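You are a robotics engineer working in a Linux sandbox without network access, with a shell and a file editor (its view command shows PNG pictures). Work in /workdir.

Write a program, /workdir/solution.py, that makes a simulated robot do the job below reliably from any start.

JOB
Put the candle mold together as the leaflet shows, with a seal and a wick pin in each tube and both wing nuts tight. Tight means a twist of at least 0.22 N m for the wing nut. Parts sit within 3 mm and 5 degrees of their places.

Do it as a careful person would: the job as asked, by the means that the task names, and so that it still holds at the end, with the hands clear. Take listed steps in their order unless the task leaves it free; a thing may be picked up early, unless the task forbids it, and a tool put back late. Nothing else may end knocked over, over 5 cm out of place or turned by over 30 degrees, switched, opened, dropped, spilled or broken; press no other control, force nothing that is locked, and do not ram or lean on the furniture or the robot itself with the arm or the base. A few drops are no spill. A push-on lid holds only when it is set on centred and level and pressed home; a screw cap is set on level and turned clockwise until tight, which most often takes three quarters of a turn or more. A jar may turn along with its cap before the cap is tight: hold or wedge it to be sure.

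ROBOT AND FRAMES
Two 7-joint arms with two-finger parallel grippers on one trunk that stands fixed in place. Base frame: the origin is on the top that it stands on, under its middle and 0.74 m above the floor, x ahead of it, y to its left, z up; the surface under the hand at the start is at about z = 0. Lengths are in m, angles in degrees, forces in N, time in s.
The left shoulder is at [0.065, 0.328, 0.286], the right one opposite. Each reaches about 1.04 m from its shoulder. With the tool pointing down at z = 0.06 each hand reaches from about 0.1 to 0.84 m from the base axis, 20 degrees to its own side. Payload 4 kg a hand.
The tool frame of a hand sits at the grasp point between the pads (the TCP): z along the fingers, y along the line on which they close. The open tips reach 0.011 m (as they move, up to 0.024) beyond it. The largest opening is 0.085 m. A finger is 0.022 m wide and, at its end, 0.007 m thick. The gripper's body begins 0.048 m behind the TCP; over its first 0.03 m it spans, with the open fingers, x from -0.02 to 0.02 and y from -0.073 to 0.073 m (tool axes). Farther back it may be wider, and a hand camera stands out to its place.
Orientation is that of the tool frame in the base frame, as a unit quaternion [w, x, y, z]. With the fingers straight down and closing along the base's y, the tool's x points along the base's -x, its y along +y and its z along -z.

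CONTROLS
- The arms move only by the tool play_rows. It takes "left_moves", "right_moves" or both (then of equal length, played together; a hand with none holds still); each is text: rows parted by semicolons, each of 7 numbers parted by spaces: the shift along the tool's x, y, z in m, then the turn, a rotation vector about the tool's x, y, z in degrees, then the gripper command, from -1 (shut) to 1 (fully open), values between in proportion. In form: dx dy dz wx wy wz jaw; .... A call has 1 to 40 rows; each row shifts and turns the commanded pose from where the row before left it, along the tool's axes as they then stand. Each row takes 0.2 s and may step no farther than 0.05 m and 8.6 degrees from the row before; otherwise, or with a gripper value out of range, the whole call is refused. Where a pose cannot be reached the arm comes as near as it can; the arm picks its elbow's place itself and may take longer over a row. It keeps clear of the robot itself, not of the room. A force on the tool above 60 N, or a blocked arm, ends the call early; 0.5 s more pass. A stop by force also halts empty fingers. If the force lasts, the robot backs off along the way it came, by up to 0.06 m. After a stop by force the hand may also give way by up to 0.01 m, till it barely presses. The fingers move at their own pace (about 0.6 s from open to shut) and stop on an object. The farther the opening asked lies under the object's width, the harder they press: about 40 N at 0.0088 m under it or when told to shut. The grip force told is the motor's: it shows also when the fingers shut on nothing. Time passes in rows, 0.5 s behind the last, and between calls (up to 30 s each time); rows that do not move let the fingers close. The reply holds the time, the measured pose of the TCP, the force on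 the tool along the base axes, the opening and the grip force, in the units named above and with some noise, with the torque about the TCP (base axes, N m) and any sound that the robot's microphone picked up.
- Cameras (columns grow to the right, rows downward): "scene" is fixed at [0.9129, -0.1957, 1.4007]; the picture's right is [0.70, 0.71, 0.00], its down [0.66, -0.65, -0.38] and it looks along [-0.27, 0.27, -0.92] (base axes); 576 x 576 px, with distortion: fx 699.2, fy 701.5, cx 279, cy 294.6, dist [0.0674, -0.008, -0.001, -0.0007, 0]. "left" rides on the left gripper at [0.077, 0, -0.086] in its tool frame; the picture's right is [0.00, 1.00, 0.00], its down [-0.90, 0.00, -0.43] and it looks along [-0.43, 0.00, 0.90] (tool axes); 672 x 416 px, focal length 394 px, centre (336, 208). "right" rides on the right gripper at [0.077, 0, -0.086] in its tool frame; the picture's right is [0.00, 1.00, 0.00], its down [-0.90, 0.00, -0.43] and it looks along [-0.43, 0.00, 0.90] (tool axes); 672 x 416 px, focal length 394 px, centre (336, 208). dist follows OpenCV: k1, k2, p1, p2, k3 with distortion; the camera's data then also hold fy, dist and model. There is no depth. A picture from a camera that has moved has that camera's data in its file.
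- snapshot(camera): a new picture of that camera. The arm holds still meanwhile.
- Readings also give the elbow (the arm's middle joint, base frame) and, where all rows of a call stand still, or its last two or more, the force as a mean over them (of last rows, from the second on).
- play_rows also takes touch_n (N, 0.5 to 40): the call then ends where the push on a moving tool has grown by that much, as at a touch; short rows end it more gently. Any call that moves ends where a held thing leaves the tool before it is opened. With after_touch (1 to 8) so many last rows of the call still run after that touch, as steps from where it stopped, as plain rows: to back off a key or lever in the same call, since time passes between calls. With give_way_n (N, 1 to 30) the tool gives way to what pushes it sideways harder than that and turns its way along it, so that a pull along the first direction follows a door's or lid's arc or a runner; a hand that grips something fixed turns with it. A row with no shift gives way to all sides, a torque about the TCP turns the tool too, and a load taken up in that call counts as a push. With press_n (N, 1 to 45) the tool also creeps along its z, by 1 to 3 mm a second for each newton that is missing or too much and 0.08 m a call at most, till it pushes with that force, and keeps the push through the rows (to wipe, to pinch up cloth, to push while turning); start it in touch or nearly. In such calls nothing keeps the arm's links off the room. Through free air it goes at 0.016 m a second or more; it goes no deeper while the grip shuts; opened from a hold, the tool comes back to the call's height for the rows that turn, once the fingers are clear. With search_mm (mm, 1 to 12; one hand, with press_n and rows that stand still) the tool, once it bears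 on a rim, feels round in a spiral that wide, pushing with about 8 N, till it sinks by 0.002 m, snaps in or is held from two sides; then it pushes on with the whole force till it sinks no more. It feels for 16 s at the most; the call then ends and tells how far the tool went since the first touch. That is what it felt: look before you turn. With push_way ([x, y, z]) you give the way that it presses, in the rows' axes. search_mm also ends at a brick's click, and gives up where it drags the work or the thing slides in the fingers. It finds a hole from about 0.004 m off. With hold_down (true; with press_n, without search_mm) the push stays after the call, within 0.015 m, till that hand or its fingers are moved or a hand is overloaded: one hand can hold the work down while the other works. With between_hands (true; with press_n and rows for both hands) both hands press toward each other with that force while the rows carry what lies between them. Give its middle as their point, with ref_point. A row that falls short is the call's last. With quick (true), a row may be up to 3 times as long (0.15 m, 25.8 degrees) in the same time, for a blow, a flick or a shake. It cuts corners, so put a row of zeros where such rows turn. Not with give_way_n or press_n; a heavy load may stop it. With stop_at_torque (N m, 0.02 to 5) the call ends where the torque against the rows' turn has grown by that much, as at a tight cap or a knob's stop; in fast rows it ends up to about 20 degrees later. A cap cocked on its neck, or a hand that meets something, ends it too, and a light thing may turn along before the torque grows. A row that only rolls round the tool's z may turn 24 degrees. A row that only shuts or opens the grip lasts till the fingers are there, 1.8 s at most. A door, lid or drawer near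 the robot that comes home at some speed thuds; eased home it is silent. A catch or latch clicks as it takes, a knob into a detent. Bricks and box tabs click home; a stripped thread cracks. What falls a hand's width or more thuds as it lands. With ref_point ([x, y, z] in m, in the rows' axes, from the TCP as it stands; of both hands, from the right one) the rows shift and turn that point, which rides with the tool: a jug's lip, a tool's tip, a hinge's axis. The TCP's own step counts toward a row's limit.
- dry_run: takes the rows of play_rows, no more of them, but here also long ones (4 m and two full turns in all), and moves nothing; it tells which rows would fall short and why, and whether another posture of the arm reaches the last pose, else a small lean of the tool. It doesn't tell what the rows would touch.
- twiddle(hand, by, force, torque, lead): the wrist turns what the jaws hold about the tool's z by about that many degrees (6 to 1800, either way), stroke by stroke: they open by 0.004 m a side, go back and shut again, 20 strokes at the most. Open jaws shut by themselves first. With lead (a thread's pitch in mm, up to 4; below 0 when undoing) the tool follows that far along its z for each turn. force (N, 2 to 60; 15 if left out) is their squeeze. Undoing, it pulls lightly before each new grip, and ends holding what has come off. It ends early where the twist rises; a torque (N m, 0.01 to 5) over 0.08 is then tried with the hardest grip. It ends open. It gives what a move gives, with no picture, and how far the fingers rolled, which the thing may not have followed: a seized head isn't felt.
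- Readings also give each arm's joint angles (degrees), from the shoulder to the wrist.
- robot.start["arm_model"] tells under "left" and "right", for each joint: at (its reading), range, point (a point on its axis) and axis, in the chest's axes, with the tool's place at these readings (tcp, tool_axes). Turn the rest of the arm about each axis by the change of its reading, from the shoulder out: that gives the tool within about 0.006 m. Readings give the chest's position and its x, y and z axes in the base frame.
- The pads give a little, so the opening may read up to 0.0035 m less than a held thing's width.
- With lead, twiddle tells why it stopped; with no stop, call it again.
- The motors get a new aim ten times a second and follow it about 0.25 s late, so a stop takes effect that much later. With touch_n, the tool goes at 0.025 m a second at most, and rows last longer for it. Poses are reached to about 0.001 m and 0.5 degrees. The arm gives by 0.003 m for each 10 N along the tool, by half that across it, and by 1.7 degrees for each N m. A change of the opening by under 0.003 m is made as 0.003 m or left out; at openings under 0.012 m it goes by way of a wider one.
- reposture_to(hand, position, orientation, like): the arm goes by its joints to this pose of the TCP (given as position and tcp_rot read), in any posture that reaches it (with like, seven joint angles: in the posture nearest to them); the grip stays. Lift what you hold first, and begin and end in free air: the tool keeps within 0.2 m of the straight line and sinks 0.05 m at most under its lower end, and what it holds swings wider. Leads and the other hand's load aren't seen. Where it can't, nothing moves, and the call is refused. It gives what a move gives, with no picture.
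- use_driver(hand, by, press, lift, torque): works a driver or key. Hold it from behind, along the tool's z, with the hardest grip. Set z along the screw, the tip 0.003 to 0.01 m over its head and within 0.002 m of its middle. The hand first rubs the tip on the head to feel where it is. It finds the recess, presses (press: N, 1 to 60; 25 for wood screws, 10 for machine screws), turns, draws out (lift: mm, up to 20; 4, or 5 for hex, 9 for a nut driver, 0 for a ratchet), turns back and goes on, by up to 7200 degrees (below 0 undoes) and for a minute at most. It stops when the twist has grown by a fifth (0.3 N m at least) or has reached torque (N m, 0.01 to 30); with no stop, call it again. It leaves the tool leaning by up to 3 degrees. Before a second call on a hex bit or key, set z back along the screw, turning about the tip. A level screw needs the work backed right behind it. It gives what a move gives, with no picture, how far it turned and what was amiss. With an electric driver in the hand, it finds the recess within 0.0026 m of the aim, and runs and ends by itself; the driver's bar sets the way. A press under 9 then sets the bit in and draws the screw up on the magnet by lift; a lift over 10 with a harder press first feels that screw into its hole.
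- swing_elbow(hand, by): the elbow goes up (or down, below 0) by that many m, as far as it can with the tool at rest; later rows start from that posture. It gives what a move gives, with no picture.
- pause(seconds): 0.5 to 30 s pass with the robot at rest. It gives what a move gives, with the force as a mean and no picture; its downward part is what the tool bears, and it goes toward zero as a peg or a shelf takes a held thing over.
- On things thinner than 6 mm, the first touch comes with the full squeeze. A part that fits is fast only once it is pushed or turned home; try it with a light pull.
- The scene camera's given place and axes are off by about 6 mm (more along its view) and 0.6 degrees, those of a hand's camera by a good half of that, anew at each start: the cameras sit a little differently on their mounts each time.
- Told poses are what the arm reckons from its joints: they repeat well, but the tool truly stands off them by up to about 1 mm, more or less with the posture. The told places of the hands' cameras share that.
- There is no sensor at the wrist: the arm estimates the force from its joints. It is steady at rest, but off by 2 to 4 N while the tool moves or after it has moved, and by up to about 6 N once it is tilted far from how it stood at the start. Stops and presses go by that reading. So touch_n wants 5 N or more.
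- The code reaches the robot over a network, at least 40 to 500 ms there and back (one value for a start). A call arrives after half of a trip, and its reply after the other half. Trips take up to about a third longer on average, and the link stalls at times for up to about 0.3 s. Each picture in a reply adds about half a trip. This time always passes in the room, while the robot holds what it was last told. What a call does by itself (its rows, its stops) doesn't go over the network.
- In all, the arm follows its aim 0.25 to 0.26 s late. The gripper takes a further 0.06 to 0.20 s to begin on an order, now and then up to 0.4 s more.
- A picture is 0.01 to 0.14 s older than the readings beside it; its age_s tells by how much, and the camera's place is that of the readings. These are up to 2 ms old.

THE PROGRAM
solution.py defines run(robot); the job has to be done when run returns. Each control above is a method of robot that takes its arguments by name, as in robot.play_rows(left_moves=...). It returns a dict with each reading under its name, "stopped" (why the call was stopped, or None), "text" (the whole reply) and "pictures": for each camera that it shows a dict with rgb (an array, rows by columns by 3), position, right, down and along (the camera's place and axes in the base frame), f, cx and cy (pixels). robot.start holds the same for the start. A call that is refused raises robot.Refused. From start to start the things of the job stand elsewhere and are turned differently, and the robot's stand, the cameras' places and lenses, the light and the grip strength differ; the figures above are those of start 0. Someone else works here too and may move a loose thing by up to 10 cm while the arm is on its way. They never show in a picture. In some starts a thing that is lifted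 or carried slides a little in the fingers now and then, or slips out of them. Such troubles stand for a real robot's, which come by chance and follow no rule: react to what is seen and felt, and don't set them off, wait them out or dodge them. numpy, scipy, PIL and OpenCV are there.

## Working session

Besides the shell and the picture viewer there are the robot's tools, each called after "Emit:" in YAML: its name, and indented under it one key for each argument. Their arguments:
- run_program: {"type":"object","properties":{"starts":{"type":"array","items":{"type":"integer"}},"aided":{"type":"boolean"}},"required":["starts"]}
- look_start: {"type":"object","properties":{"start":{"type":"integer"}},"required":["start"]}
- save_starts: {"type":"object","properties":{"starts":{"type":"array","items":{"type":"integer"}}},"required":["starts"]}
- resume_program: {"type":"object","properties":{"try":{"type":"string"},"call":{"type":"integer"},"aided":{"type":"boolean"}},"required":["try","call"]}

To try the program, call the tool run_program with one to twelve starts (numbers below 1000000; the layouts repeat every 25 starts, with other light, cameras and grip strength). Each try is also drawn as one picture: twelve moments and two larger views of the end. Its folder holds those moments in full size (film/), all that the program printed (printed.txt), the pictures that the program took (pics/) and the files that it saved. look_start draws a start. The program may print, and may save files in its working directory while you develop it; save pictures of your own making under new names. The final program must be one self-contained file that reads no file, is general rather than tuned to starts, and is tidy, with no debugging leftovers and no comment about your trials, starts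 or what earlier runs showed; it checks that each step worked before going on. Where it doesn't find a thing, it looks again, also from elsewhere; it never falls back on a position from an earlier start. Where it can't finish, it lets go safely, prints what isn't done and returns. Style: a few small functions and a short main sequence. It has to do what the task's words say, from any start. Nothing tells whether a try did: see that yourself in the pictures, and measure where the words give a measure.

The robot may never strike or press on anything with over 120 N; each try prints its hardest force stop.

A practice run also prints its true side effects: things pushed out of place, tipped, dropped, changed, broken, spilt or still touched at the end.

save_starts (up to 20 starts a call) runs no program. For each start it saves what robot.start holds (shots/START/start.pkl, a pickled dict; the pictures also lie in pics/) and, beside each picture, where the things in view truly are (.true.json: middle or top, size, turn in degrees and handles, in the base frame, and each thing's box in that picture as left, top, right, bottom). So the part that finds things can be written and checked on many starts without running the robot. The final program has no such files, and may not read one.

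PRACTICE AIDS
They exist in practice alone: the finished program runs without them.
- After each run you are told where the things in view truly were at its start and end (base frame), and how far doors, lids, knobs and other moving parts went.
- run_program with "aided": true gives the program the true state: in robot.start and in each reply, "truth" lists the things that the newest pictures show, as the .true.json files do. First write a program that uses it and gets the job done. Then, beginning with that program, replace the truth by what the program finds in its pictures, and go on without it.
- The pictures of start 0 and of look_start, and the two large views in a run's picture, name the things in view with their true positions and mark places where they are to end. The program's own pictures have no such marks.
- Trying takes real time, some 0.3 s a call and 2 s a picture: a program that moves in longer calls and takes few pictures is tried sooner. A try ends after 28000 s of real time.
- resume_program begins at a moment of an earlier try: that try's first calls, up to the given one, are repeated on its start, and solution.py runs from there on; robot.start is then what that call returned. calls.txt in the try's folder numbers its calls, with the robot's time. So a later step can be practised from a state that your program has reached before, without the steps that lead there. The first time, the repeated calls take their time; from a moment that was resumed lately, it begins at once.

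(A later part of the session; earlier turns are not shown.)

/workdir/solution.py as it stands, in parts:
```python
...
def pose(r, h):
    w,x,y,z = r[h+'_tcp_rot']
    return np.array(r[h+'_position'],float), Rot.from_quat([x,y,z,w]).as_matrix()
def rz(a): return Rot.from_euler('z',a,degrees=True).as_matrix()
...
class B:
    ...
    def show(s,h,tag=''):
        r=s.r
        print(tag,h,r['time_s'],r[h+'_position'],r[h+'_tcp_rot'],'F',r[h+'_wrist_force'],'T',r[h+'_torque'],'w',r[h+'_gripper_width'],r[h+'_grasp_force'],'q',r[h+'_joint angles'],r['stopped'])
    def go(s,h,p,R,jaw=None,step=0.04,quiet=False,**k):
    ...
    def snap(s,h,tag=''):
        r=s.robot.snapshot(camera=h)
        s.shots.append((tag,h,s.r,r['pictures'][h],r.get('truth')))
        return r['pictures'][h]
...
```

View /workdir/tmp/o.png

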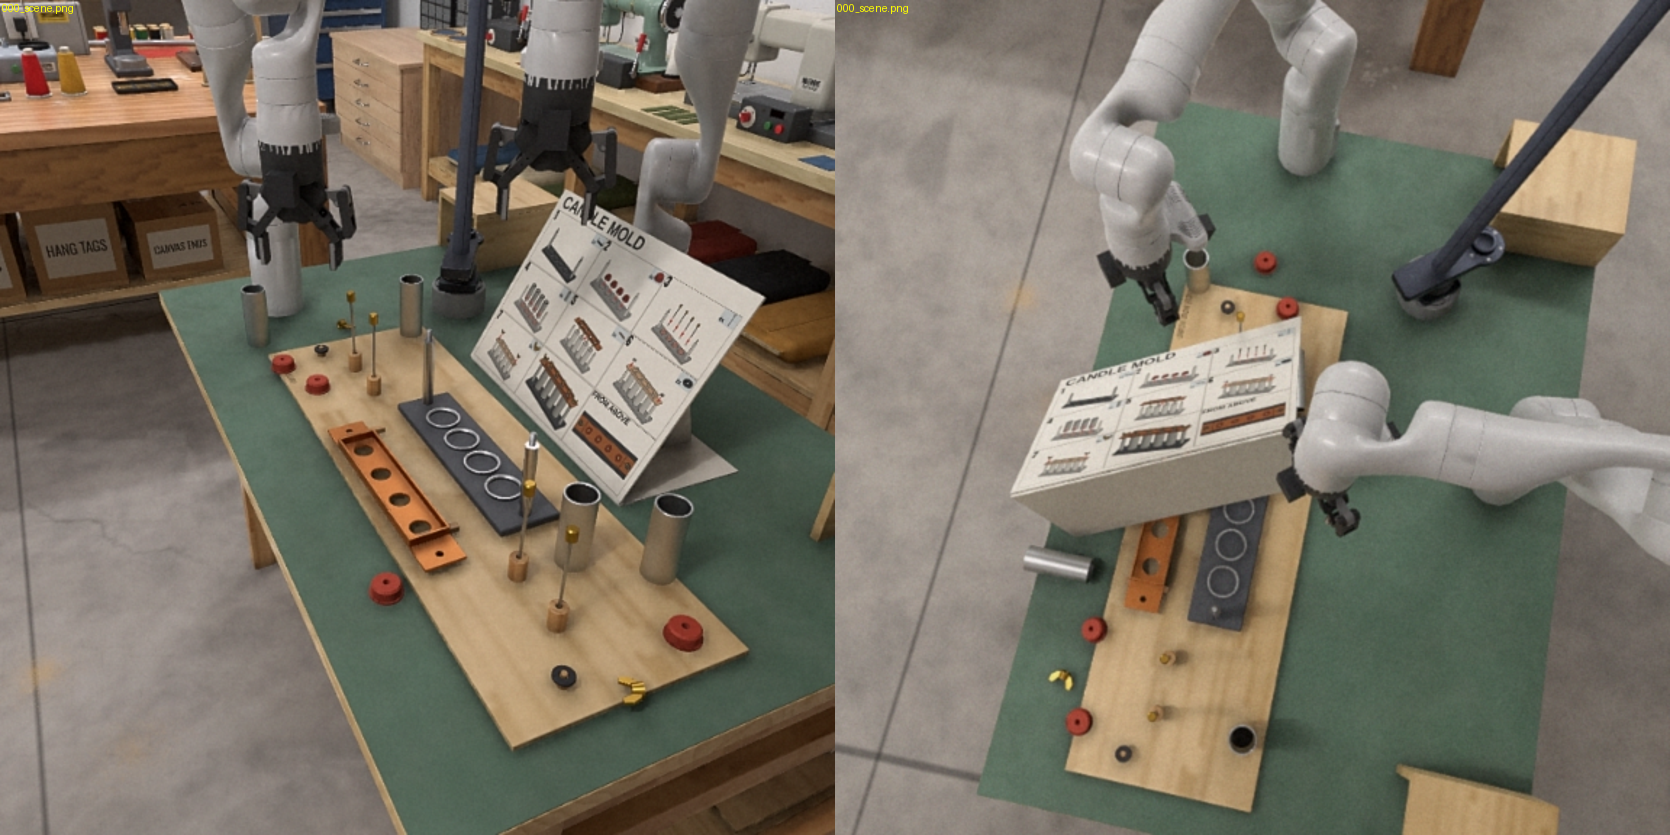

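```bash
cd /workdir; cat > dev/v0.py <<'E'
import numpy as np, cv2, pickle
from scipy.spatial.transform import Rotation as Rot
np.set_printoptions(precision=4,suppress=True,linewidth=160)
def rz(a): return Rot.from_euler('z',a,degrees=True).as_matrix()
class Cam:
    def __init__(s,pic,r=None,h=None):
        s.rgb=pic['rgb']; s.img=s.rgb.astype(np.float32)
        s.p0=np.array(pic['position'],float); s.R0=np.column_stack([pic['right'],pic['down'],pic['along']])
        u,_,vt=np.linalg.svd(s.R0); s.R0=u@vt
        s.f=pic['f']; s.c=np.array([pic['cx'],pic['cy']],float); s.set(np.zeros(7))
    def set(s,d):
        s.p=s.p0+s.R0@d[:3]; s.R=s.R0@Rot.from_rotvec(d[3:6]).as_matrix(); s.k=1+(d[6] if len(d)>6 else 0)
    def px(s,P):
        q=(P-s.p)@s.R
        return s.c+s.k*s.f*q[...,:2]/q[...,2:]
    def ray(s,uv):
        return s.R@np.append((np.array(uv,float)-s.c)/s.f/s.k,1)
    def on(s,uv,z):
        d=s.ray(uv); return s.p+d*(z-s.p[2])/d[2]
def circle(c,r,n=48):
    a=np.arange(n)*2*np.pi/n
    return np.array(c)+r*np.c_[np.cos(a),np.sin(a),0*a], np.c_[-np.sin(a),np.cos(a),0*a]
def seg(a,b,n=20):
    t=(np.arange(n)+.5)[:,None]/n; a=np.array(a,float); b=np.array(b,float)
    return a+t*(b-a), np.tile((b-a)/np.linalg.norm(b-a),(n,1))
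def zoom(cam,curves,box,k=5):
    x0,y0,x1,y1=[int(v) for v in box]
    im=cv2.warpAffine(cam.rgb,np.float32([[k,0,-(x0-.5)*k-.5],[0,k,-(y0-.5)*k-.5]]),((x1-x0)*k,(y1-y0)*k),flags=cv2.INTER_CUBIC)
    for P in curves:
        for u in cam.px(P):
            q=((u-[x0,y0]+.5)*k-.5)
            cv2.circle(im,(int(q[0]*16),int(q[1]*16)),16,(0,255,255),-1,cv2.LINE_AA,4)
    return im
def save(im,f='tmp/o.png'): cv2.imwrite(f,im[...,::-1])
def load(run): return [(t,Cam(p),r,h) for t,h,r,p,tr in pickle.load(open(f'runs/{run}/shots.pkl','rb'))]
E
cat > tmp/a.py <<'E'
import sys; sys.path.insert(0,'dev')
from v0 import *
S=load('005_start0')
c=S[4][1]
a=zoom(c,[],(50,180,290,310),6)
b=zoom(S[9][1],[],(540,20,660,150),6)
d=zoom(S[13-1][1],[],(280,150,400,280),6)
save(np.vstack([a,np.hstack([b,d])]))
E
python3 tmp/a.py
```

```text
(no output)
```

View /workdir/tmp/o.png

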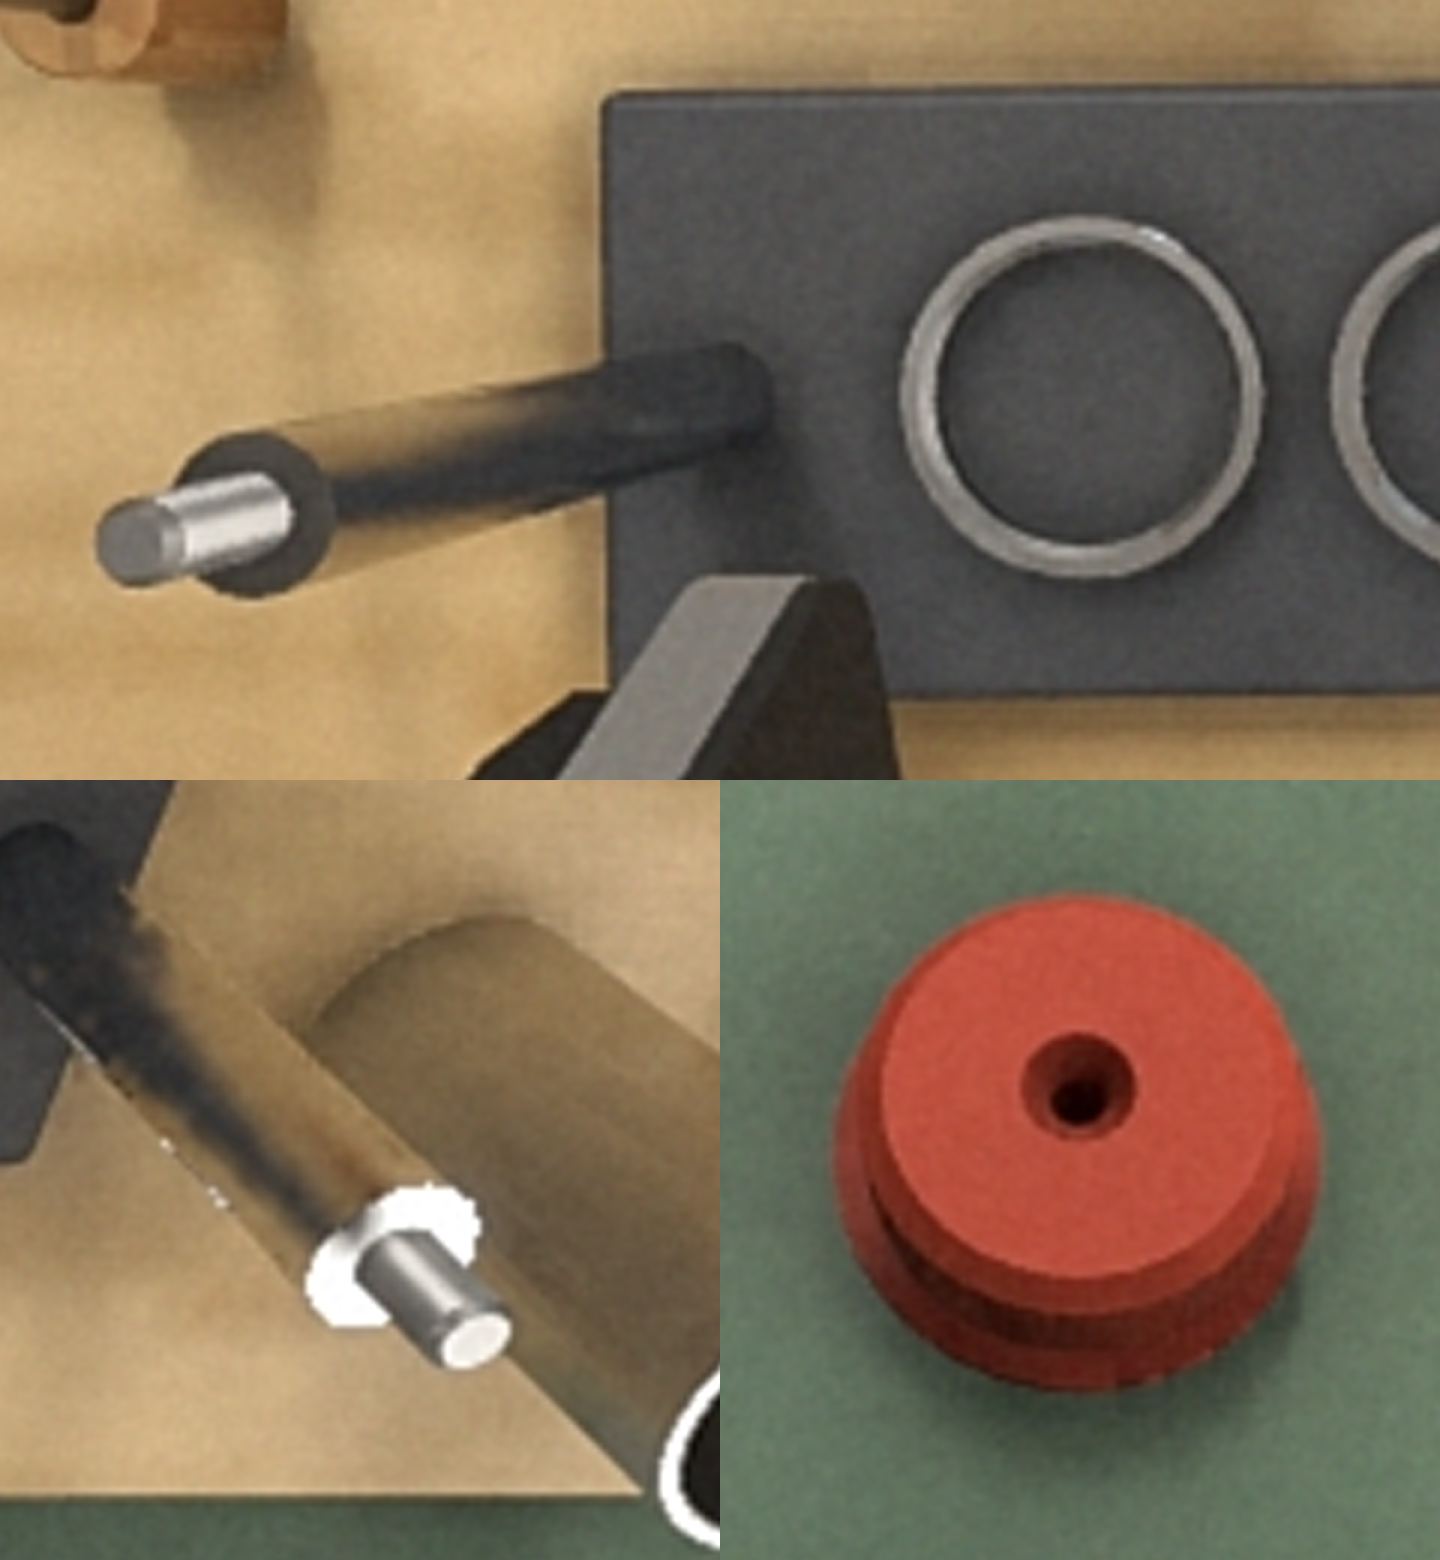

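```bash
cd /workdir; mkdir -p src; cat > src/a_basics.py <<'E'
"""Puts the candle mold together: seals, wick pins, tubes, pan, washers, wing nuts."""
from dataclasses import dataclass, field

import cv2
import numpy as np
from scipy.spatial.transform import Rotation

MM = 0.001
X, Y, Z = np.eye(3)


class Trouble(Exception):
    """A step did not go as it should."""


# ---------------------------------------------------------------- poses (4 x 4, base frame)

def unit(v):
    return v / max(np.linalg.norm(v), 1e-12)


def pose(place=(0, 0, 0), axes=np.eye(3)):
    result = np.eye(4)
    result[:3, :3], result[:3, 3] = axes, place
    return result


def turn(axis, degrees):
    return pose(axes=Rotation.from_rotvec(np.radians(degrees) * unit(axis)).as_matrix())


def nudge(step):
    """The pose given by a shift (m) and a rotation vector (radians)."""
    return pose(step[:3], cv2.Rodrigues(np.asarray(step[3:6], float))[0])


def inverse(frame):
    return pose(-frame[:3, :3].T @ frame[:3, 3], frame[:3, :3].T)


def carry(frame, points):
    return np.asarray(points) @ frame[:3, :3].T + frame[:3, 3]


def shifted(frame, by):
    return pose(by) @ frame


def turned(frame, axis, degrees, about):
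    return pose(about) @ turn(axis, degrees) @ pose(-np.asarray(about)) @ frame


def rotation_between(a, b):
    """The rotation vector (degrees, in a's axes) that takes a's axes to b's."""
    return Rotation.from_matrix(a[:3, :3].T @ b[:3, :3]).as_rotvec(degrees=True)


def angle_between(a, b):
    return np.degrees(np.arccos(np.clip(unit(a) @ unit(b), -1, 1)))


def aligning(a, b):
    """The shortest rotation that takes direction a to direction b."""
    axis = np.cross(a, b)
    return turn(axis if np.linalg.norm(axis) > 1e-9 else np.cross(a, [0.6, 0.8, 0.1]), angle_between(a, b))


def heading(v):
    return np.degrees(np.arctan2(v[1], v[0]))


def wrapped(degrees):
    return (degrees + 180) % 360 - 180


def apart(a, b):
    """Distance between two places as seen from above."""
    return np.hypot(a[0] - b[0], a[1] - b[1])


def tool_pose(place, camera_side, lean=0.0):
    """Fingers down, the camera toward the given heading, the fingers leant toward the camera."""
    return pose(place) @ turn(Z, camera_side) @ turn(X, 180) @ turn(Y, lean)
E
cat > dev/x1.py <<'E'
import time, pickle
np.set_printoptions(precision=4,suppress=True,linewidth=160)
class Arm0:
    def __init__(s,robot,h,shots):
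        s.robot=robot; s.h=h; s.shots=shots; s.jaw=1; s.take(robot.start); s.aim=s.pose.copy()
        s.sh=np.array([0.06,0.33 if h=='left' else -0.33,0.286])
    def take(s,r):
        s.r=r; w,x,y,z=r[s.h+'_tcp_rot']; s.pose=pose(r[s.h+'_position'],Rotation.from_quat([x,y,z,w]).as_matrix())
    def show(s,tag=''):
        r=s.r;h=s.h
        print(tag,h,r['time_s'],r[h+'_position'],'err',np.round((s.pose-s.aim)[:3,3]*1000,1),np.round(rotation_between(s.aim,s.pose),1),'F',r[h+'_wrist_force'],'T',r[h+'_torque'],'w',r[h+'_gripper_width'],r[h+'_grasp_force'],'q',r[h+'_joint angles'],'e',r[h+'_elbow'],r['stopped'])
    def rows(s,poses,step=0.04):
        out=[];a=s.aim
        for b in poses:
            rv=rotation_between(a,b); d=b[:3,3]-a[:3,3]
            n=int(max(1,np.ceil(np.linalg.norm(d)/step),np.ceil(np.linalg.norm(rv)/8)))
            R=a[:3,:3]
            for i in range(n):
                out.append(' '.join('%.6f'%v for v in [*(R.T@d/n),*(rv/n),s.jaw])); R=R@Rotation.from_rotvec(rv/n,degrees=True).as_matrix()
            a=b
        return out
    def go(s,*poses,jaw=None,step=0.04,tag='go',extra=0,**k):
        if jaw is not None: s.jaw=jaw
        rows=s.rows(poses,step)+['0 0 0 0 0 0 %f'%s.jaw]*extra
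        for i in range(0,len(rows),40):
            s.take(s.robot.play_rows(**{s.h+'_moves':';'.join(rows[i:i+40])},**k))
            if s.r['stopped']: break
        s.aim=poses[-1].copy()
        if tag: s.show(tag)
        if s.r['stopped'] or 'press_n' in k or np.linalg.norm((s.pose-s.aim)[:3,3])>0.01: s.aim=s.pose.copy()
        return s.r
    def polar(s,T):
        d=T[:3,3]-s.sh; az=heading(d); L=turn(Z,-az)@pose(axes=T[:3,:3])
        sw=aligning(-Z,L[:3,2]); roll=heading((inverse(sw)@L)[:3,0])
        return np.array([np.hypot(d[0],d[1]),az,T[2,3],*Rotation.from_matrix(sw[:3,:3]).as_rotvec()[:2],roll])
    def unpolar(s,c):
        return pose([s.sh[0],s.sh[1],0])@turn(Z,c[1])@pose([c[0],0,c[2]])@nudge([0,0,0,c[3],c[4],0])@tool_pose([0,0,0],c[5])
    def travel(s,T,z=None,**k):
        a,b=s.aim,T
        pre=[];post=[]
        if z is not None:
            a=shifted(a,[0,0,max(0,z-a[2,3])]);b=shifted(b,[0,0,max(0,z-b[2,3])]);pre=[a];post=[T]
        ca,cb=s.polar(a),s.polar(b)
        n=int(max(1,np.linalg.norm((a-b)[:3,3])/0.035,abs(ca[5]-cb[5]+ca[1]-cb[1])/7,np.degrees(np.linalg.norm((ca-cb)[3:5]))/6))
        return s.go(*pre,*[s.unpolar(ca+(cb-ca)*(i+1)/n) for i in range(n)],*post,**k)
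    def snap(s,tag=''):
        r=s.robot.snapshot(camera=s.h); s.shots.append((tag,s.h,s.r,r['pictures'][s.h],r.get('truth'))); return r['pictures'][s.h]
    def look(s,pt,dist,side,lean,tag='',z=None):
        R=tool_pose([0,0,0],side,lean)
        s.travel(shifted(R,np.array(pt)-R[:3,:3]@(dist*np.array([-0.43,0,0.903])+[0.077,0,-0.086])),z); return s.snap(tag)
    def natural(s,T):
        c=s.polar(T); sg=-1 if s.h=='left' else 1
        like=[sg*c[1],20,0,80,0,80,sg*c[5]]
        x,y,z,w=Rotation.from_matrix(T[:3,:3]).as_quat()
        try:
            s.take(s.robot.reposture_to(hand=s.h,position=list(T[:3,3]),orientation=[w,x,y,z],like=like)); s.aim=T.copy(); s.show('repost')
        except s.robot.Refused as e: print('refused',e)
E
cat src/a_basics.py dev/x1.py - > solution.py <<'E'
def run(robot):
    shots=[];L=Arm0(robot,'left',shots);R=Arm0(robot,'right',shots)
    R.go(shifted(R.aim,[0,0,0.36-R.aim[2,3]]));L.go(shifted(L.aim,[0,0,0.38-L.aim[2,3]]))
    R.natural(tool_pose([0.42,-0.35,0.38],90))
    L.natural(tool_pose([0.5,0.45,0.38],-90))
    L.take(robot.swing_elbow(hand='left',by=0.3)); L.show('swing'); print(L.r['text'][:200])
    R.take(robot.swing_elbow(hand='right',by=0.3)); R.show('swing')
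    # left looks at right gripper
    R.travel(tool_pose([0.5,-0.2,0.30],0))
    L.travel(tool_pose([0.5,0.1,0.33],-90,60))
    L.travel(tool_pose([0.5,0.05,0.34],-90,100)); L.snap('grip')
    R.travel(tool_pose([0.5,-0.2,0.30],-90)); L.snap('grip')
    R.go(R.aim,jaw=-0.06,extra=3); L.snap('grip'); R.snap('f')
    R.travel(tool_pose([0.5,-0.2,0.30],90),jaw=-1); L.snap('grip'); R.snap('f')
    R.go(R.aim,jaw=1,extra=3); R.snap('f')
    L.travel(tool_pose([0.5,0.45,0.38],-90))
    u=np.array([0.616,0.788,0]);v=np.array([-0.788,0.616,0]);c=np.array([0.525,0.175,0])
    for a,z in[(-0.08,0.2),(0.08,0.2),(0.08,0.1),(-0.08,0.1)]:
        R.look(c+u*a+v*(0.16+z*0.5)+[0,0,z],0.26,142,50,'leaf')
    R.travel(tool_pose([0.5,0.1,0.3],52))
    R.look(c-u*0.135+[0,0,0.125],0.19,232,-30,'post',0.28)
    R.look(c-u*0.135+[0,0,0.125],0.19,322,-30,'post',0.28)
    R.look([0.424,-0.01,0.13],0.19,322,-30,'pin',0.28)
    R.look([0.437,-0.082,0.018],0.22,300,-30,'seal',0.28)
    R.look([0.362,-0.148,0.018],0.2,290,-30,'washer',0.28)
    R.look([0.226,-0.064,0.1],0.2,90,0,'tube',0.28)
    R.look([0.226,-0.064,0.1],0.22,60,25,'tube',0.28)
    R.travel(tool_pose([0.42,-0.35,0.3],90))
    pickle.dump(shots,open('shots.pkl','wb'))
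E
```

```text
(no output)
```

Emit:
run_program:
  starts: [0]
  aided: true

```text
start 0: the program ran to its end; ended at 89 s after 45 calls; force stops 0; side effects: none; picture: runs/007_start0/film.png
truly, at the start (base frame, m): mold tube middle [0.356, 0.04, 0.059], turned 52.0 degrees; rubber seal middle [0.437, -0.082, 0.018], turned 9.0 degrees; wick pin middle [0.424, -0.01, 0.077], turned 52.0 degrees; mold tube middle [0.226, -0.064, 0.059], turned -116.0 degrees; rubber seal middle [0.328, -0.023, 0.018], turned -26.0 degrees; wick pin middle [0.376, -0.076, 0.077], turned 52.0 degrees; mold tube middle [0.742, 0.578, 0.05], turned 23.0 degrees; rubber seal middle [0.751, 0.129, 0.009], turned -163.0 degrees; wick pin middle [0.686, 0.33, 0.077], turned 52.0 degrees; mold tube middle [0.738, 0.474, 0.059], turned -59.0 degrees; rubber seal middle [0.614, 0.523, 0.014], turned 70.0 degrees; wick pin middle [0.734, 0.392, 0.077], turned 52.0 degrees; pouring pan middle [0.602, 0.121, 0.025], turned 52.0 degrees; fiber washer middle [0.362, -0.148, 0.021], turned 52.0 degrees; fiber washer middle [0.803, 0.422, 0.021], turned 52.0 degrees; wing nut middle [0.287, -0.194, 0.007], turned 175.0 degrees
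truly, at the end (base frame, m): mold tube middle [0.356, 0.04, 0.059], turned 52.0 degrees; rubber seal middle [0.437, -0.082, 0.018], turned 9.0 degrees; wick pin middle [0.424, -0.01, 0.077], turned 52.0 degrees; mold tube middle [0.226, -0.064, 0.059], turned -116.0 degrees; rubber seal middle [0.328, -0.023, 0.018], turned -26.0 degrees; wick pin middle [0.376, -0.076, 0.077], turned 52.0 degrees; mold tube middle [0.742, 0.578, 0.05], turned 23.0 degrees; rubber seal middle [0.751, 0.129, 0.009], turned -163.0 degrees; wick pin middle [0.686, 0.33, 0.077], turned 52.0 degrees; mold tube middle [0.738, 0.474, 0.059], turned -59.0 degrees; rubber seal middle [0.614, 0.523, 0.014], turned 70.0 degrees; wick pin middle [0.734, 0.392, 0.077], turned 52.0 degrees; pouring pan middle [0.602, 0.121, 0.025], turned 52.0 degrees; fiber washer middle [0.362, -0.148, 0.021], turned 52.0 degrees; fiber washer middle [0.803, 0.422, 0.021], turned 52.0 degrees; wing nut middle [0.287, -0.194, 0.007], turned 175.0 degrees
5, 0.3213] err [-49.4 -60.3  -1. ] [-0.2 -0.  -0.1] F [-2.2, -0.4, -1.2] T [-0.16, -0.08, -0.03] w 0.0853 0.1 q [41.3, 71.1, -35.4, 2.6, -17.5, 107.4, 82.7] e [0.362, -0.073, 0.426] None
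go right 47.0 [0.3983, 0.2829, 0.3134] err [-82.7 -28.1  91.1] [-0.7 -0.   0.2] F [0.7, 1.0, 0.0] T [-0.26, 0.16, 0.34] w 0.0853 0.0 q [41.4, 72.3, -35.3, 1.1, -17.4, 107.6, 82.9] e [0.364, -0.0711, 0.4181] None
go right 49.4 [0.3826, 0.1849, 0.2218] err [ 0.2 -0.  -0.5] [-0.2  0.1 -0.2] F [-1.3, -0.4, 0.2] T [-0.14, -0.07, 0.02] w 0.0853 0.1 q [20.7, 58.6, -38.4, 58.1, -18.1, 77.2, 102.1] e [0.3959, -0.21, 0.5091] None
go right 55.0 [0.5006, 0.1005, 0.2992] err [ 0.6  0.5 -0.8] [ 0.2 -0.2 -0.3] F [-0.8, 0.8, 1.1] T [-0.25, 0.13, -0.11] w 0.0853 0.1 q [44.0, 46.3, -0.3, 37.9, 0.0, 96.0, 8.1] e [0.282, -0.122, 0.577] None
go right 61.5 [0.413, 0.0315, 0.1956] err [ 0.  -0.2 -1.2] [ 0.1 -0.   0. ] F [1.4, 0.2, 0.3] T [0.19, 0.38, 0.21] w 0.0853 0.1 q [61.5, 18.5, 23.7, 117.8, -40.9, 19.8, -133.1] e [0.13, -0.2129, 0.6841] None
go right 65.9 [0.4784, 0.0402, 0.1959] err [-0.4  0.4 -0.9] [-0.  -0.2 -0.3] F [-0.7, -0.3, 1.5] T [-0.01, 0.01, 0.08] w 0.0853 0.0 q [32.0, 47.7, 11.3, 62.4, -34.5, 87.5, -54.1] e [0.3279, -0.1691, 0.5678] None
go right 68.4 [0.461, -0.0383, 0.2008] err [ 0.1  0.5 -1. ] [-0.  -0.2 -0.3] F [-0.5, -1.3, 0.3] T [-0.12, -0.1, 0.06] w 0.0853 0.2 q [27.3, 41.1, 12.8, 74.9, -32.6, 85.3, -45.2] e [0.3089, -0.2069, 0.6019] None
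go right 71.3 [0.4731, -0.143, 0.1049] err [ 0.3  1.  -1.9] [ 0.  -0.3 -0.1] F [-0.3, -0.4, -1.6] T [0.15, 0.16, 0.18] w 0.0853 0.1 q [16.2, 41.9, 16.3, 95.8, -41.5, 66.3, -37.4] e [0.333, -0.2572, 0.598] None
go right 74.9 [0.3808, -0.1996, 0.0937] err [-0.   0.2 -1.7] [-0.2 -0.1 -0.2] F [1.1, 0.1, 0.3] T [-0.13, 0.17, 0.31] w 0.0853 0.2 q [10.6, 33.4, 18.1, 119.8, -47.2, 54.3, -26.7] e [0.2909, -0.292, 0.636] None
go right 81.8 [0.2258, -0.0548, 0.1936] err [-0.2  0.2 -1. ] [ 0.2  0.1 -0.2] F [0.2, -0.1, 1.3] T [-0.13, 0.27, 0.06] w 0.0853 0.1 q [49.0, 10.9, -11.0, 118.0, 2.4, 51.3, 28.9] e [0.115, -0.2752, 0.6989] None
go right 85.2 [0.2103, -0.0916, 0.2086] err [ 0.1 -0.2 -0.9] [ 0.  -0.1 -0.1] F [0.4, -0.1, 0.7] T [0.11, 0.22, 0.06] w 0.0853 0.0 q [43.6, -11.3, -9.4, 142.8, -11.8, 24.0, 16.7] e [0.0029, -0.3909, 0.6979] None
go right 88.9 [0.4215, -0.3504, 0.2987] err [ 1.5 -0.4 -1.3] [ 0.2  0.2 -0.3] F [-0.1, 0.5, 2.4] T [-0.18, 0.03, -0.05] w 0.0853 0.1 q [15.4, 8.5, 22.2, 99.3, -3.5, 73.0, 97.9] e [0.1239, -0.3179, 0.7021] None
```

```bash
cd /workdir; head -14 runs/007_start0/printed.txt | cut -c1-260; cat > tmp/a.py <<'E'
import sys; sys.path.insert(0,'dev')
from v0 import *
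S=load('007_start0')
print([s[0] for s in S])
g=[s[1].rgb for s in S if s[0]=='grip']; f=[s[1].rgb for s in S if s[0]=='f']
l=[s[1].rgb[::-1,::-1] for s in S if s[0]=='leaf']
save(np.vstack([np.hstack(g[:2]),np.hstack(g[2:]),np.hstack(f[:2])]))
save(np.vstack([np.hstack(l[:2]),np.hstack(l[2:])]),'tmp/o2.png')
E
python3 tmp/a.py
```

```text
go right 1.2 [0.3758, -0.0147, 0.3603] err [-0.1 -0.4  0.3] [-0.1  0.   0. ] F [2.1, -0.5, -0.7] T [0.12, 0.34, 0.12] w 0.0853 0.0 q [42.5, 18.4, -3.4, 74.4, 1.1, 87.1, 134.2] e [0.1611, -0.244, 0.6848] None
go left 2.0 [0.4108, 0.3549, 0.3799] err [-0.5 -0.4 -0.1] [ 0.1 -0.1  0. ] F [0.2, 2.3, -0.3] T [-0.33, 0.25, -0.04] w 0.0853 0.0 q [114.9, -37.2, 72.2, 89.3, 35.9, 101.1, 141.3] e [0.174, 0.552, 0.6249] None
repost right 5.0 [0.4197, -0.3498, 0.3801] err [-0.3  0.2  0.1] [ 0.1  0.1 -0. ] F [1.3, -0.3, 2.8] T [0.07, 0.36, -0.07] w 0.0853 0.1 q [-0.6, 6.3, 3.3, 86.3, -0.5, 87.5, 93.9] e [0.1072, -0.336, 0.704] None
repost left 11.6 [0.4994, 0.45, 0.38] err [-0.6  0.   0. ] [ 0.  -0.2  0. ] F [0.0, 1.6, 1.5] T [-0.13, -0.09, 0.06] w 0.0853 0.1 q [-15.3, 19.6, 0.1, 69.1, 0.2, 91.3, 105.4] e [0.195, 0.372, 0.6821] None
swing left 12.6 [0.4994, 0.4498, 0.3804] err [-0.6 -0.2  0.4] [ 0.  -0.2  0.2] F [0.0, 1.8, 1.6] T [-0.16, -0.09, 0.06] w 0.0853 0.1 q [-15.3, 19.5, 0.1, 69.1, 0.2, 91.3, 105.4] e [0.1939, 0.372, 0.6819] None
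time_s: 12.6
left_position: [0.4994, 0.4498, 0.3804]
left_tcp_rot: [0.001, -0.706, 0.708, 0.001]
left_wrist_force: [0.0, 1.8, 1.6]
left_torque: [-0.16, -0.09, 0.06]
left_gripper_width: 0.0853
left_gra
swing right 13.5 [0.4199, -0.3496, 0.3802] err [-0.1  0.4  0.2] [ 0.1  0.1 -0. ] F [1.3, -0.7, 2.9] T [0.11, 0.37, -0.07] w 0.0853 0.1 q [-0.6, 6.3, 3.3, 86.3, -0.5, 87.5, 93.9] e [0.1072, -0.336, 0.704] None
go right 16.6 [0.4998, -0.1997, 0.2997] err [-0.2  0.3 -0.3] [ 0.1 -0.   0.1] F [0.6, -1.2, 1.1] T [-0.05, 0.18, 0.08] w 0.0853 0.2 q [19.8, 21.1, 5.3, 81.6, -2.0, 77.3, -14.6] e [0.205, -0.284, 0.678] None
['grip', 'grip', 'grip', 'f', 'grip', 'f', 'f', 'leaf', 'leaf', 'leaf', 'leaf', 'post', 'post', 'pin', 'seal', 'washer', 'tube', 'tube']
```

View /workdir/tmp/o.png

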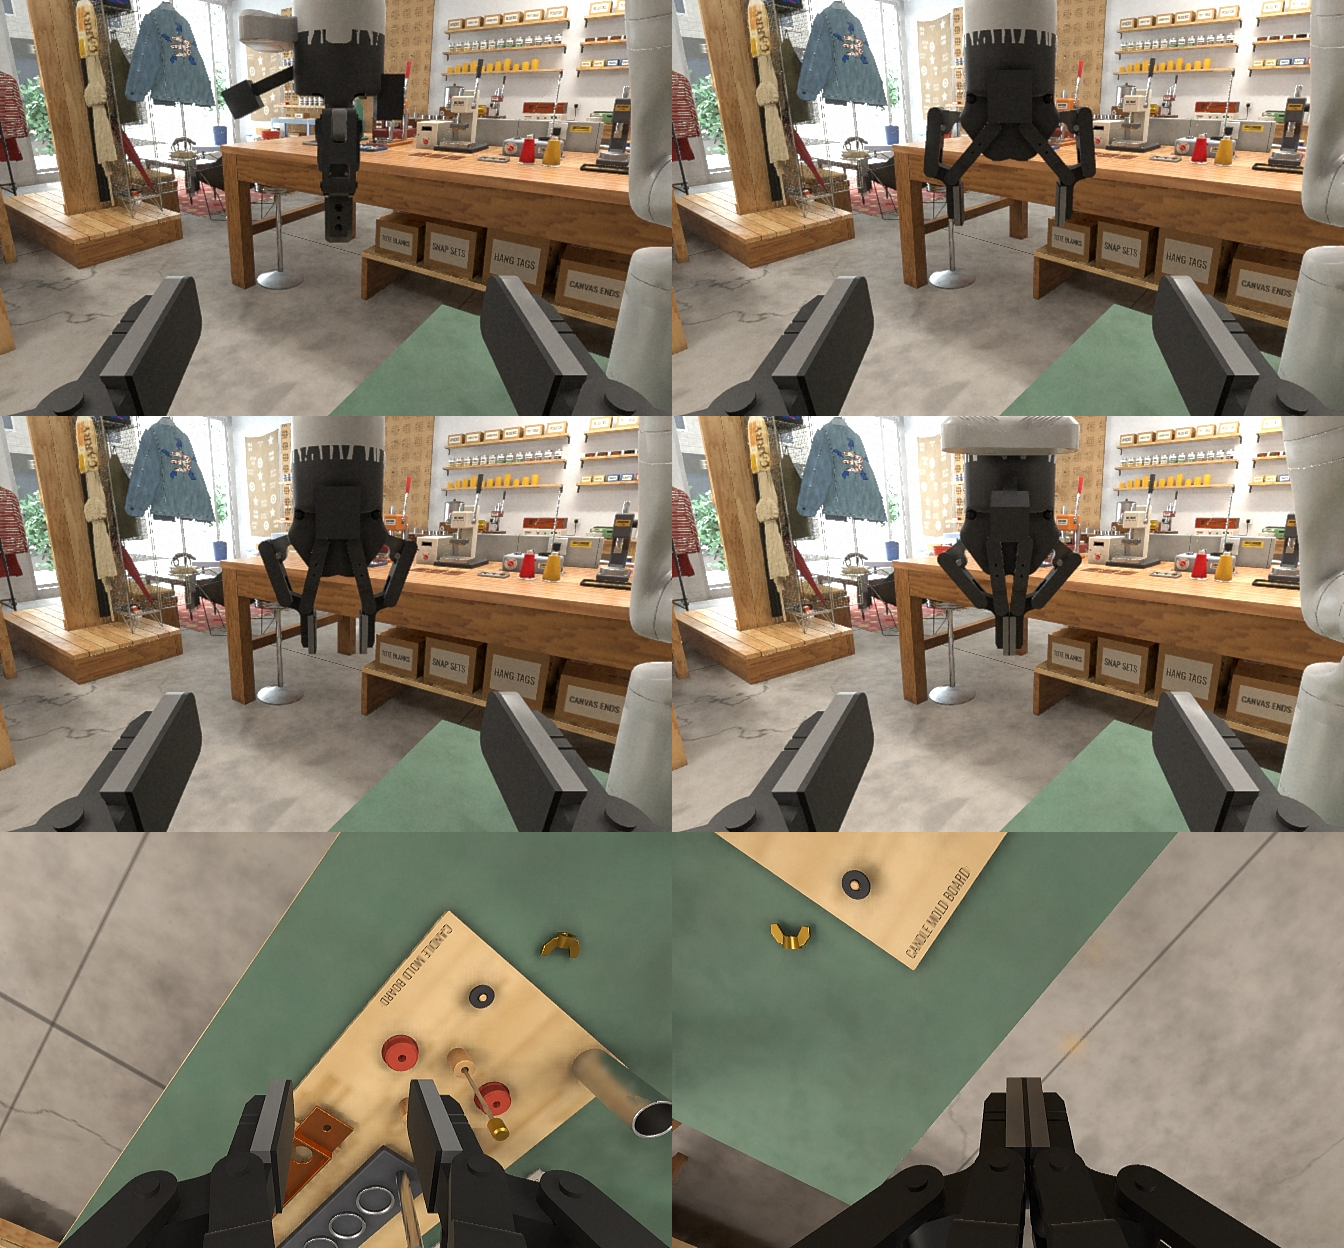

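View /workdir/tmp/o2.png

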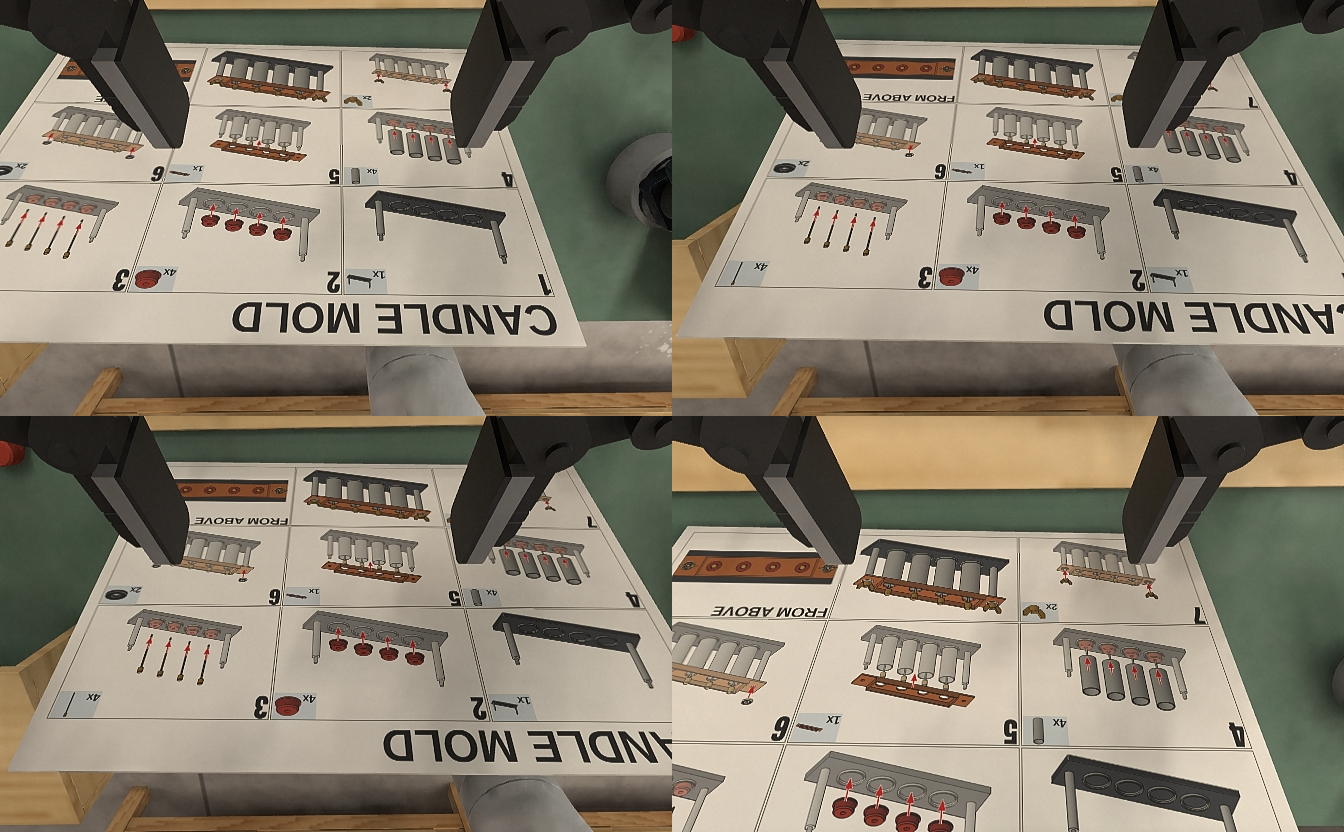

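```bash
cd /workdir; cat >> dev/v0.py <<'E'
def tool_of(r,h):
    w,x,y,z=r[h+'_tcp_rot']; return np.array(r[h+'_position']),Rot.from_quat([x,y,z,w]).as_matrix()
def plane(cam,o,a,b,ra,rb,k=3,grid=10,lab=2):
    "rectified view of plane o+s*a+t*b, ranges in mm, k px per mm"
    s=np.arange(ra[0],ra[1],1/k); t=np.arange(rb[0],rb[1],1/k)
    P=np.array(o)+s[None,:,None]*1e-3*np.array(a)+t[:,None,None]*1e-3*np.array(b)
    uv=cam.px(P).astype(np.float32)
    im=cv2.remap(cam.rgb,uv[...,0],uv[...,1],cv2.INTER_CUBIC); ov=im.copy()
    for g in range(-400,400,grid):
        x=int(round((g-ra[0])*k)); y=int(round((g-rb[0])*k))
        cv2.line(ov,(x,0),(x,9999),(0,255,255),1); cv2.line(ov,(0,y),(9999,y),(0,255,255),1)
    im=cv2.addWeighted(im,.75,ov,.25,0)
    for g in range(-400,400,grid*lab):
        x=int(round((g-ra[0])*k)); y=int(round((g-rb[0])*k))
        cv2.putText(im,str(g),(x+1,12),0,.4,(255,0,255),1); cv2.putText(im,str(g),(1,y-1),0,.4,(255,0,255),1)
    return im
E
cat > tmp/a.py <<'E'
import sys; sys.path.insert(0,'dev')
from v0 import *
S=load('007_start0')
g=[s for s in S if s[0]=='grip']
out=[]
for s,az,ax in zip(g,[0,-90,-90,90],[0,1,1,1]):
    R=rz(az)@np.diag([1,-1,-1]); c=s[1]; c.rgb=(255*(c.rgb/255)**.6).astype(np.uint8)
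    out.append(plane(c,[0.5,-0.2,0.3],R[:,ax],R[:,2],(-70,120) if ax==0 else(-10,90),(-180,35),3.4))
save(np.hstack(out))
E
python3 tmp/a.py
```

```text
(no output)
```

View /workdir/tmp/o.png

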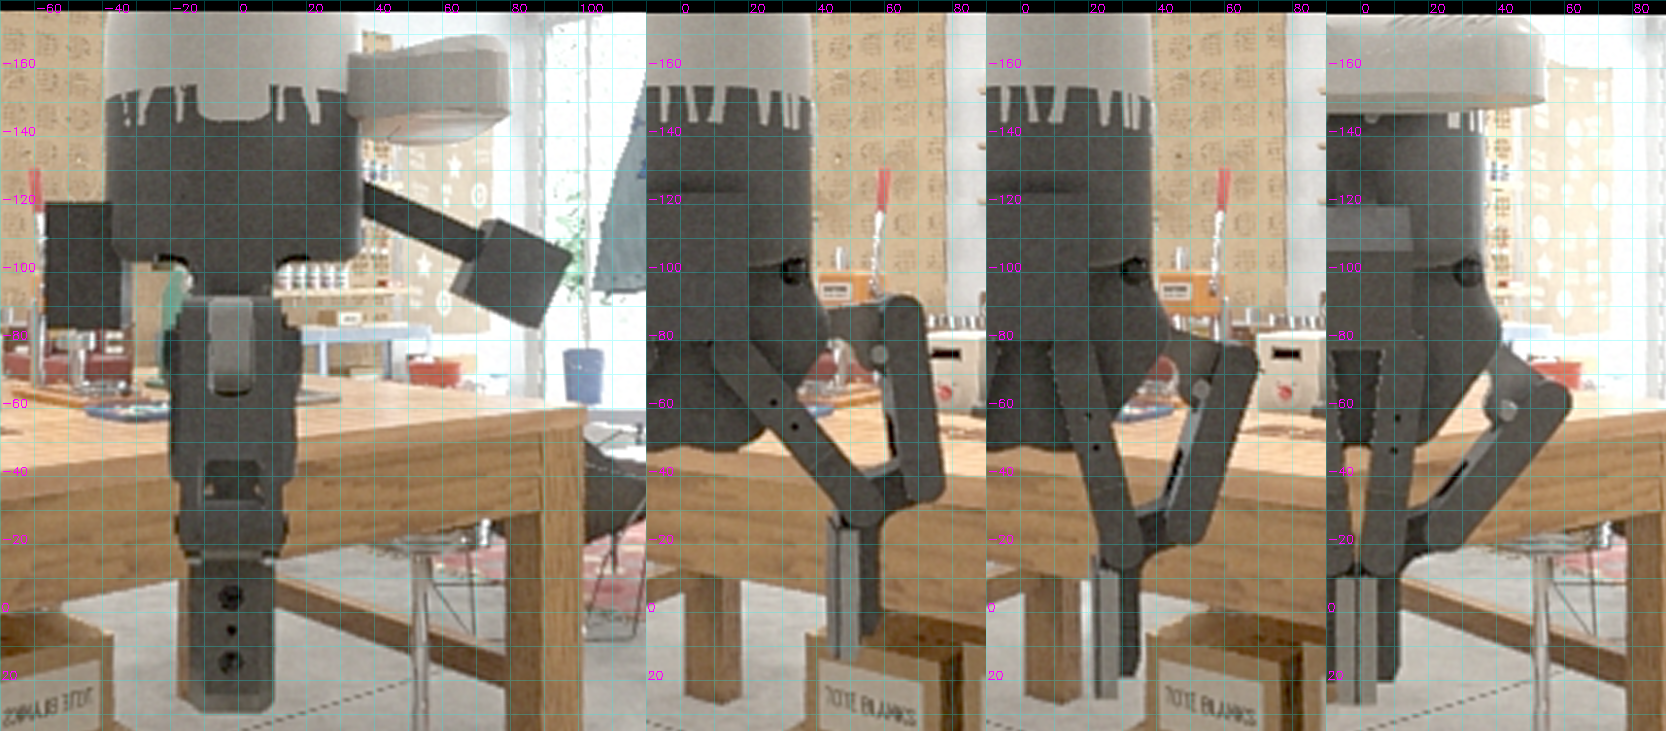

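```bash
cd /workdir; cat > tmp/a.py <<'E'
import sys; sys.path.insert(0,'dev')
from v0 import *
S=load('005_start0')[:12]
def edge(cam,u,n,L,sign):
    o=np.arange(-L-1,L+1.01,.25)
    t=np.c_[-n[:,1],n[:,0]]
    pr=sum(cv2.remap(cam.img,*[(u[:,i,None]+n[:,i,None]*o+k*t[:,i,None]).astype(np.float32) for i in(0,1)],cv2.INTER_CUBIC) for k in(-1,0,1))/3
    g=(pr[:,4:]-pr[:,:-4]).sum(2)*sign[:,None]; o=o[2:-2]
    k=np.clip(g.argmax(1),1,len(o)-2); i=np.arange(len(u))
    a,b,c=g[i,k-1],g[i,k],g[i,k+1]
    d=o[k]+.25*np.clip(.5*(a-c)/np.minimum(a-2*b+c,-1e-6),-.5,.5)
    return d,b
names='x y yaw pitch ro zo ri zi L W zp dx dy dz rx ry rz df'.split()
x=np.array([.522,.178,52,.054,.0235,.022,.0205,.021,.155,.0425,.017,0,0,0,0,0,0,0])
sg=np.array([.02,.02,3,.002,.002,.005,.002,.005,.002,.002,.005,.005,.005,.005,.01,.01,.01,1e-5])
def model(x):
    P=[];T=[];s=[]
    for k in range(4):
        for r,z,g in((x[4],x[5],-1),(x[6],x[7],1)):
            p,t=circle([(k-1.5)*x[3],0,z],r,40);P+=[p];T+=[t];s+=[np.full(40,g)]
    C=np.array([[1,1],[-1,1],[-1,-1],[1,-1],[1,1]])*x[8:10]
    for a,b in zip(C,C[1:]):
        p,t=seg([*a,x[10]],[*b,x[10]],30);P+=[p];T+=[t];s+=[np.full(30,1)]
    R=rz(x[2]); return np.vstack(P)@R.T+[x[0],x[1],0],np.vstack(T)@R.T,np.concatenate(s)
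c=S[4][1]; print(c.on((230.5,246),.022),c.on((444,244),.022))
x[:2]=(c.on((230.5,246),.022)+c.on((444,244),.022))[:2]/2; x[3]=np.linalg.norm(c.on((230.5,246),.022)-c.on((444,244),.022))/3
x0=x.copy()
for L in(7,5,3,2,2,1.5,1.5):
    A=[];bb=[];who=[]
    for j,(t,c,r,h) in enumerate(S):
        def pr(x): c.set(x[11:]); return c.px(model(x)[0])
        P,T,s=model(x); u=pr(x); tn=c.px(P+T*1e-4)-u; tn/=np.linalg.norm(tn,axis=1)[:,None]; n=np.c_[-tn[:,1],tn[:,0]]
        out=np.c_[T[:,1],-T[:,0],0*T[:,0]]
        ok=(u[:,0]>5)&(u[:,0]<666)&(u[:,1]>5)&(u[:,1]<410)&~((u[:,1]>265)&(abs(u[:,0]-336)>130))
        facing=((c.p-P)*out).sum(1)>0
        ok&=~((np.arange(len(P))>=320)&facing)
        d,g=edge(c,u,n,L,s); ok&=g>25
        J=np.stack([((pr(x+np.eye(len(x))[i]*1e-6)-u)*n).sum(1)/1e-6 for i in range(len(x))],1)
        w=ok/np.sqrt(1+(d/(L/3))**2)/.3
        A+=[J*w[:,None]];bb+=[d*w];who.append((round(float(np.sqrt(np.mean(d[ok]**2))),2),int(ok.sum())))
    A=np.vstack(A+[np.diag(1/sg)]);bb=np.concatenate(bb+[(x0-x)/sg])
    x=x+np.linalg.lstsq(A,bb,rcond=None)[0]
print(who); print({n:round(float(v)*(1 if n=='yaw' else 1000),2) for n,v in zip(names,x)}); print(np.sqrt(np.diag(np.linalg.inv(A.T@A)))*1000)
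np.save('tmp/x005.npy',x)
for t,c,r,h in S: c.set(x[11:])
R=rz(x[2]); o=[x[0],x[1],0]
c=S[9][1]; a=plane(c,o,R[:,0],[0,0,-1],(-155,-115),(-150,-110),12,2,2); b=plane(c,o,R[:,0],[0,0,-1],(115,155),(-150,-110),12,2,2)
c=S[4][1]; d=plane(c,o,R[:,0],[0,0,-1],(115,155),(-150,-110),12,2,2)
e=plane(c,np.array(o)+[0,0,.020],R[:,0],R[:,1],(-180,180),(-130,-60),4,5,4)
save(np.vstack([np.hstack([a,b,d]),e]))
E
python3 tmp/a.py
```

```text
[0.5642 0.2616 0.022 ] [0.4552 0.1212 0.022 ]
[(0.54, 403), (0.53, 428), (0.57, 398), (0.67, 388), (0.53, 404), (0.54, 396), (0.64, 403), (0.52, 428), (0.68, 406), (0.51, 385), (0.54, 384), (0.54, 387)]
{'x': 510.96, 'y': 191.88, 'yaw': 52.19, 'pitch': 57.89, 'ro': 24.38, 'zo': 27.92, 'ri': 20.82, 'zi': 25.5, 'L': 154.5, 'W': 42.32, 'zp': 21.39, 'dx': -1.3, 'dy': 0.69, 'dz': 3.22, 'rx': 0.57, 'ry': 0.87, 'rz': 1.19, 'df': -0.0}
[0.0079 0.0072 7.0976 0.0105 0.0072 0.0418 0.0085 0.0434 0.0368 0.0184 0.0678 0.0744 0.0658 0.0309 0.1916 0.223  0.0815 0.01  ]
```

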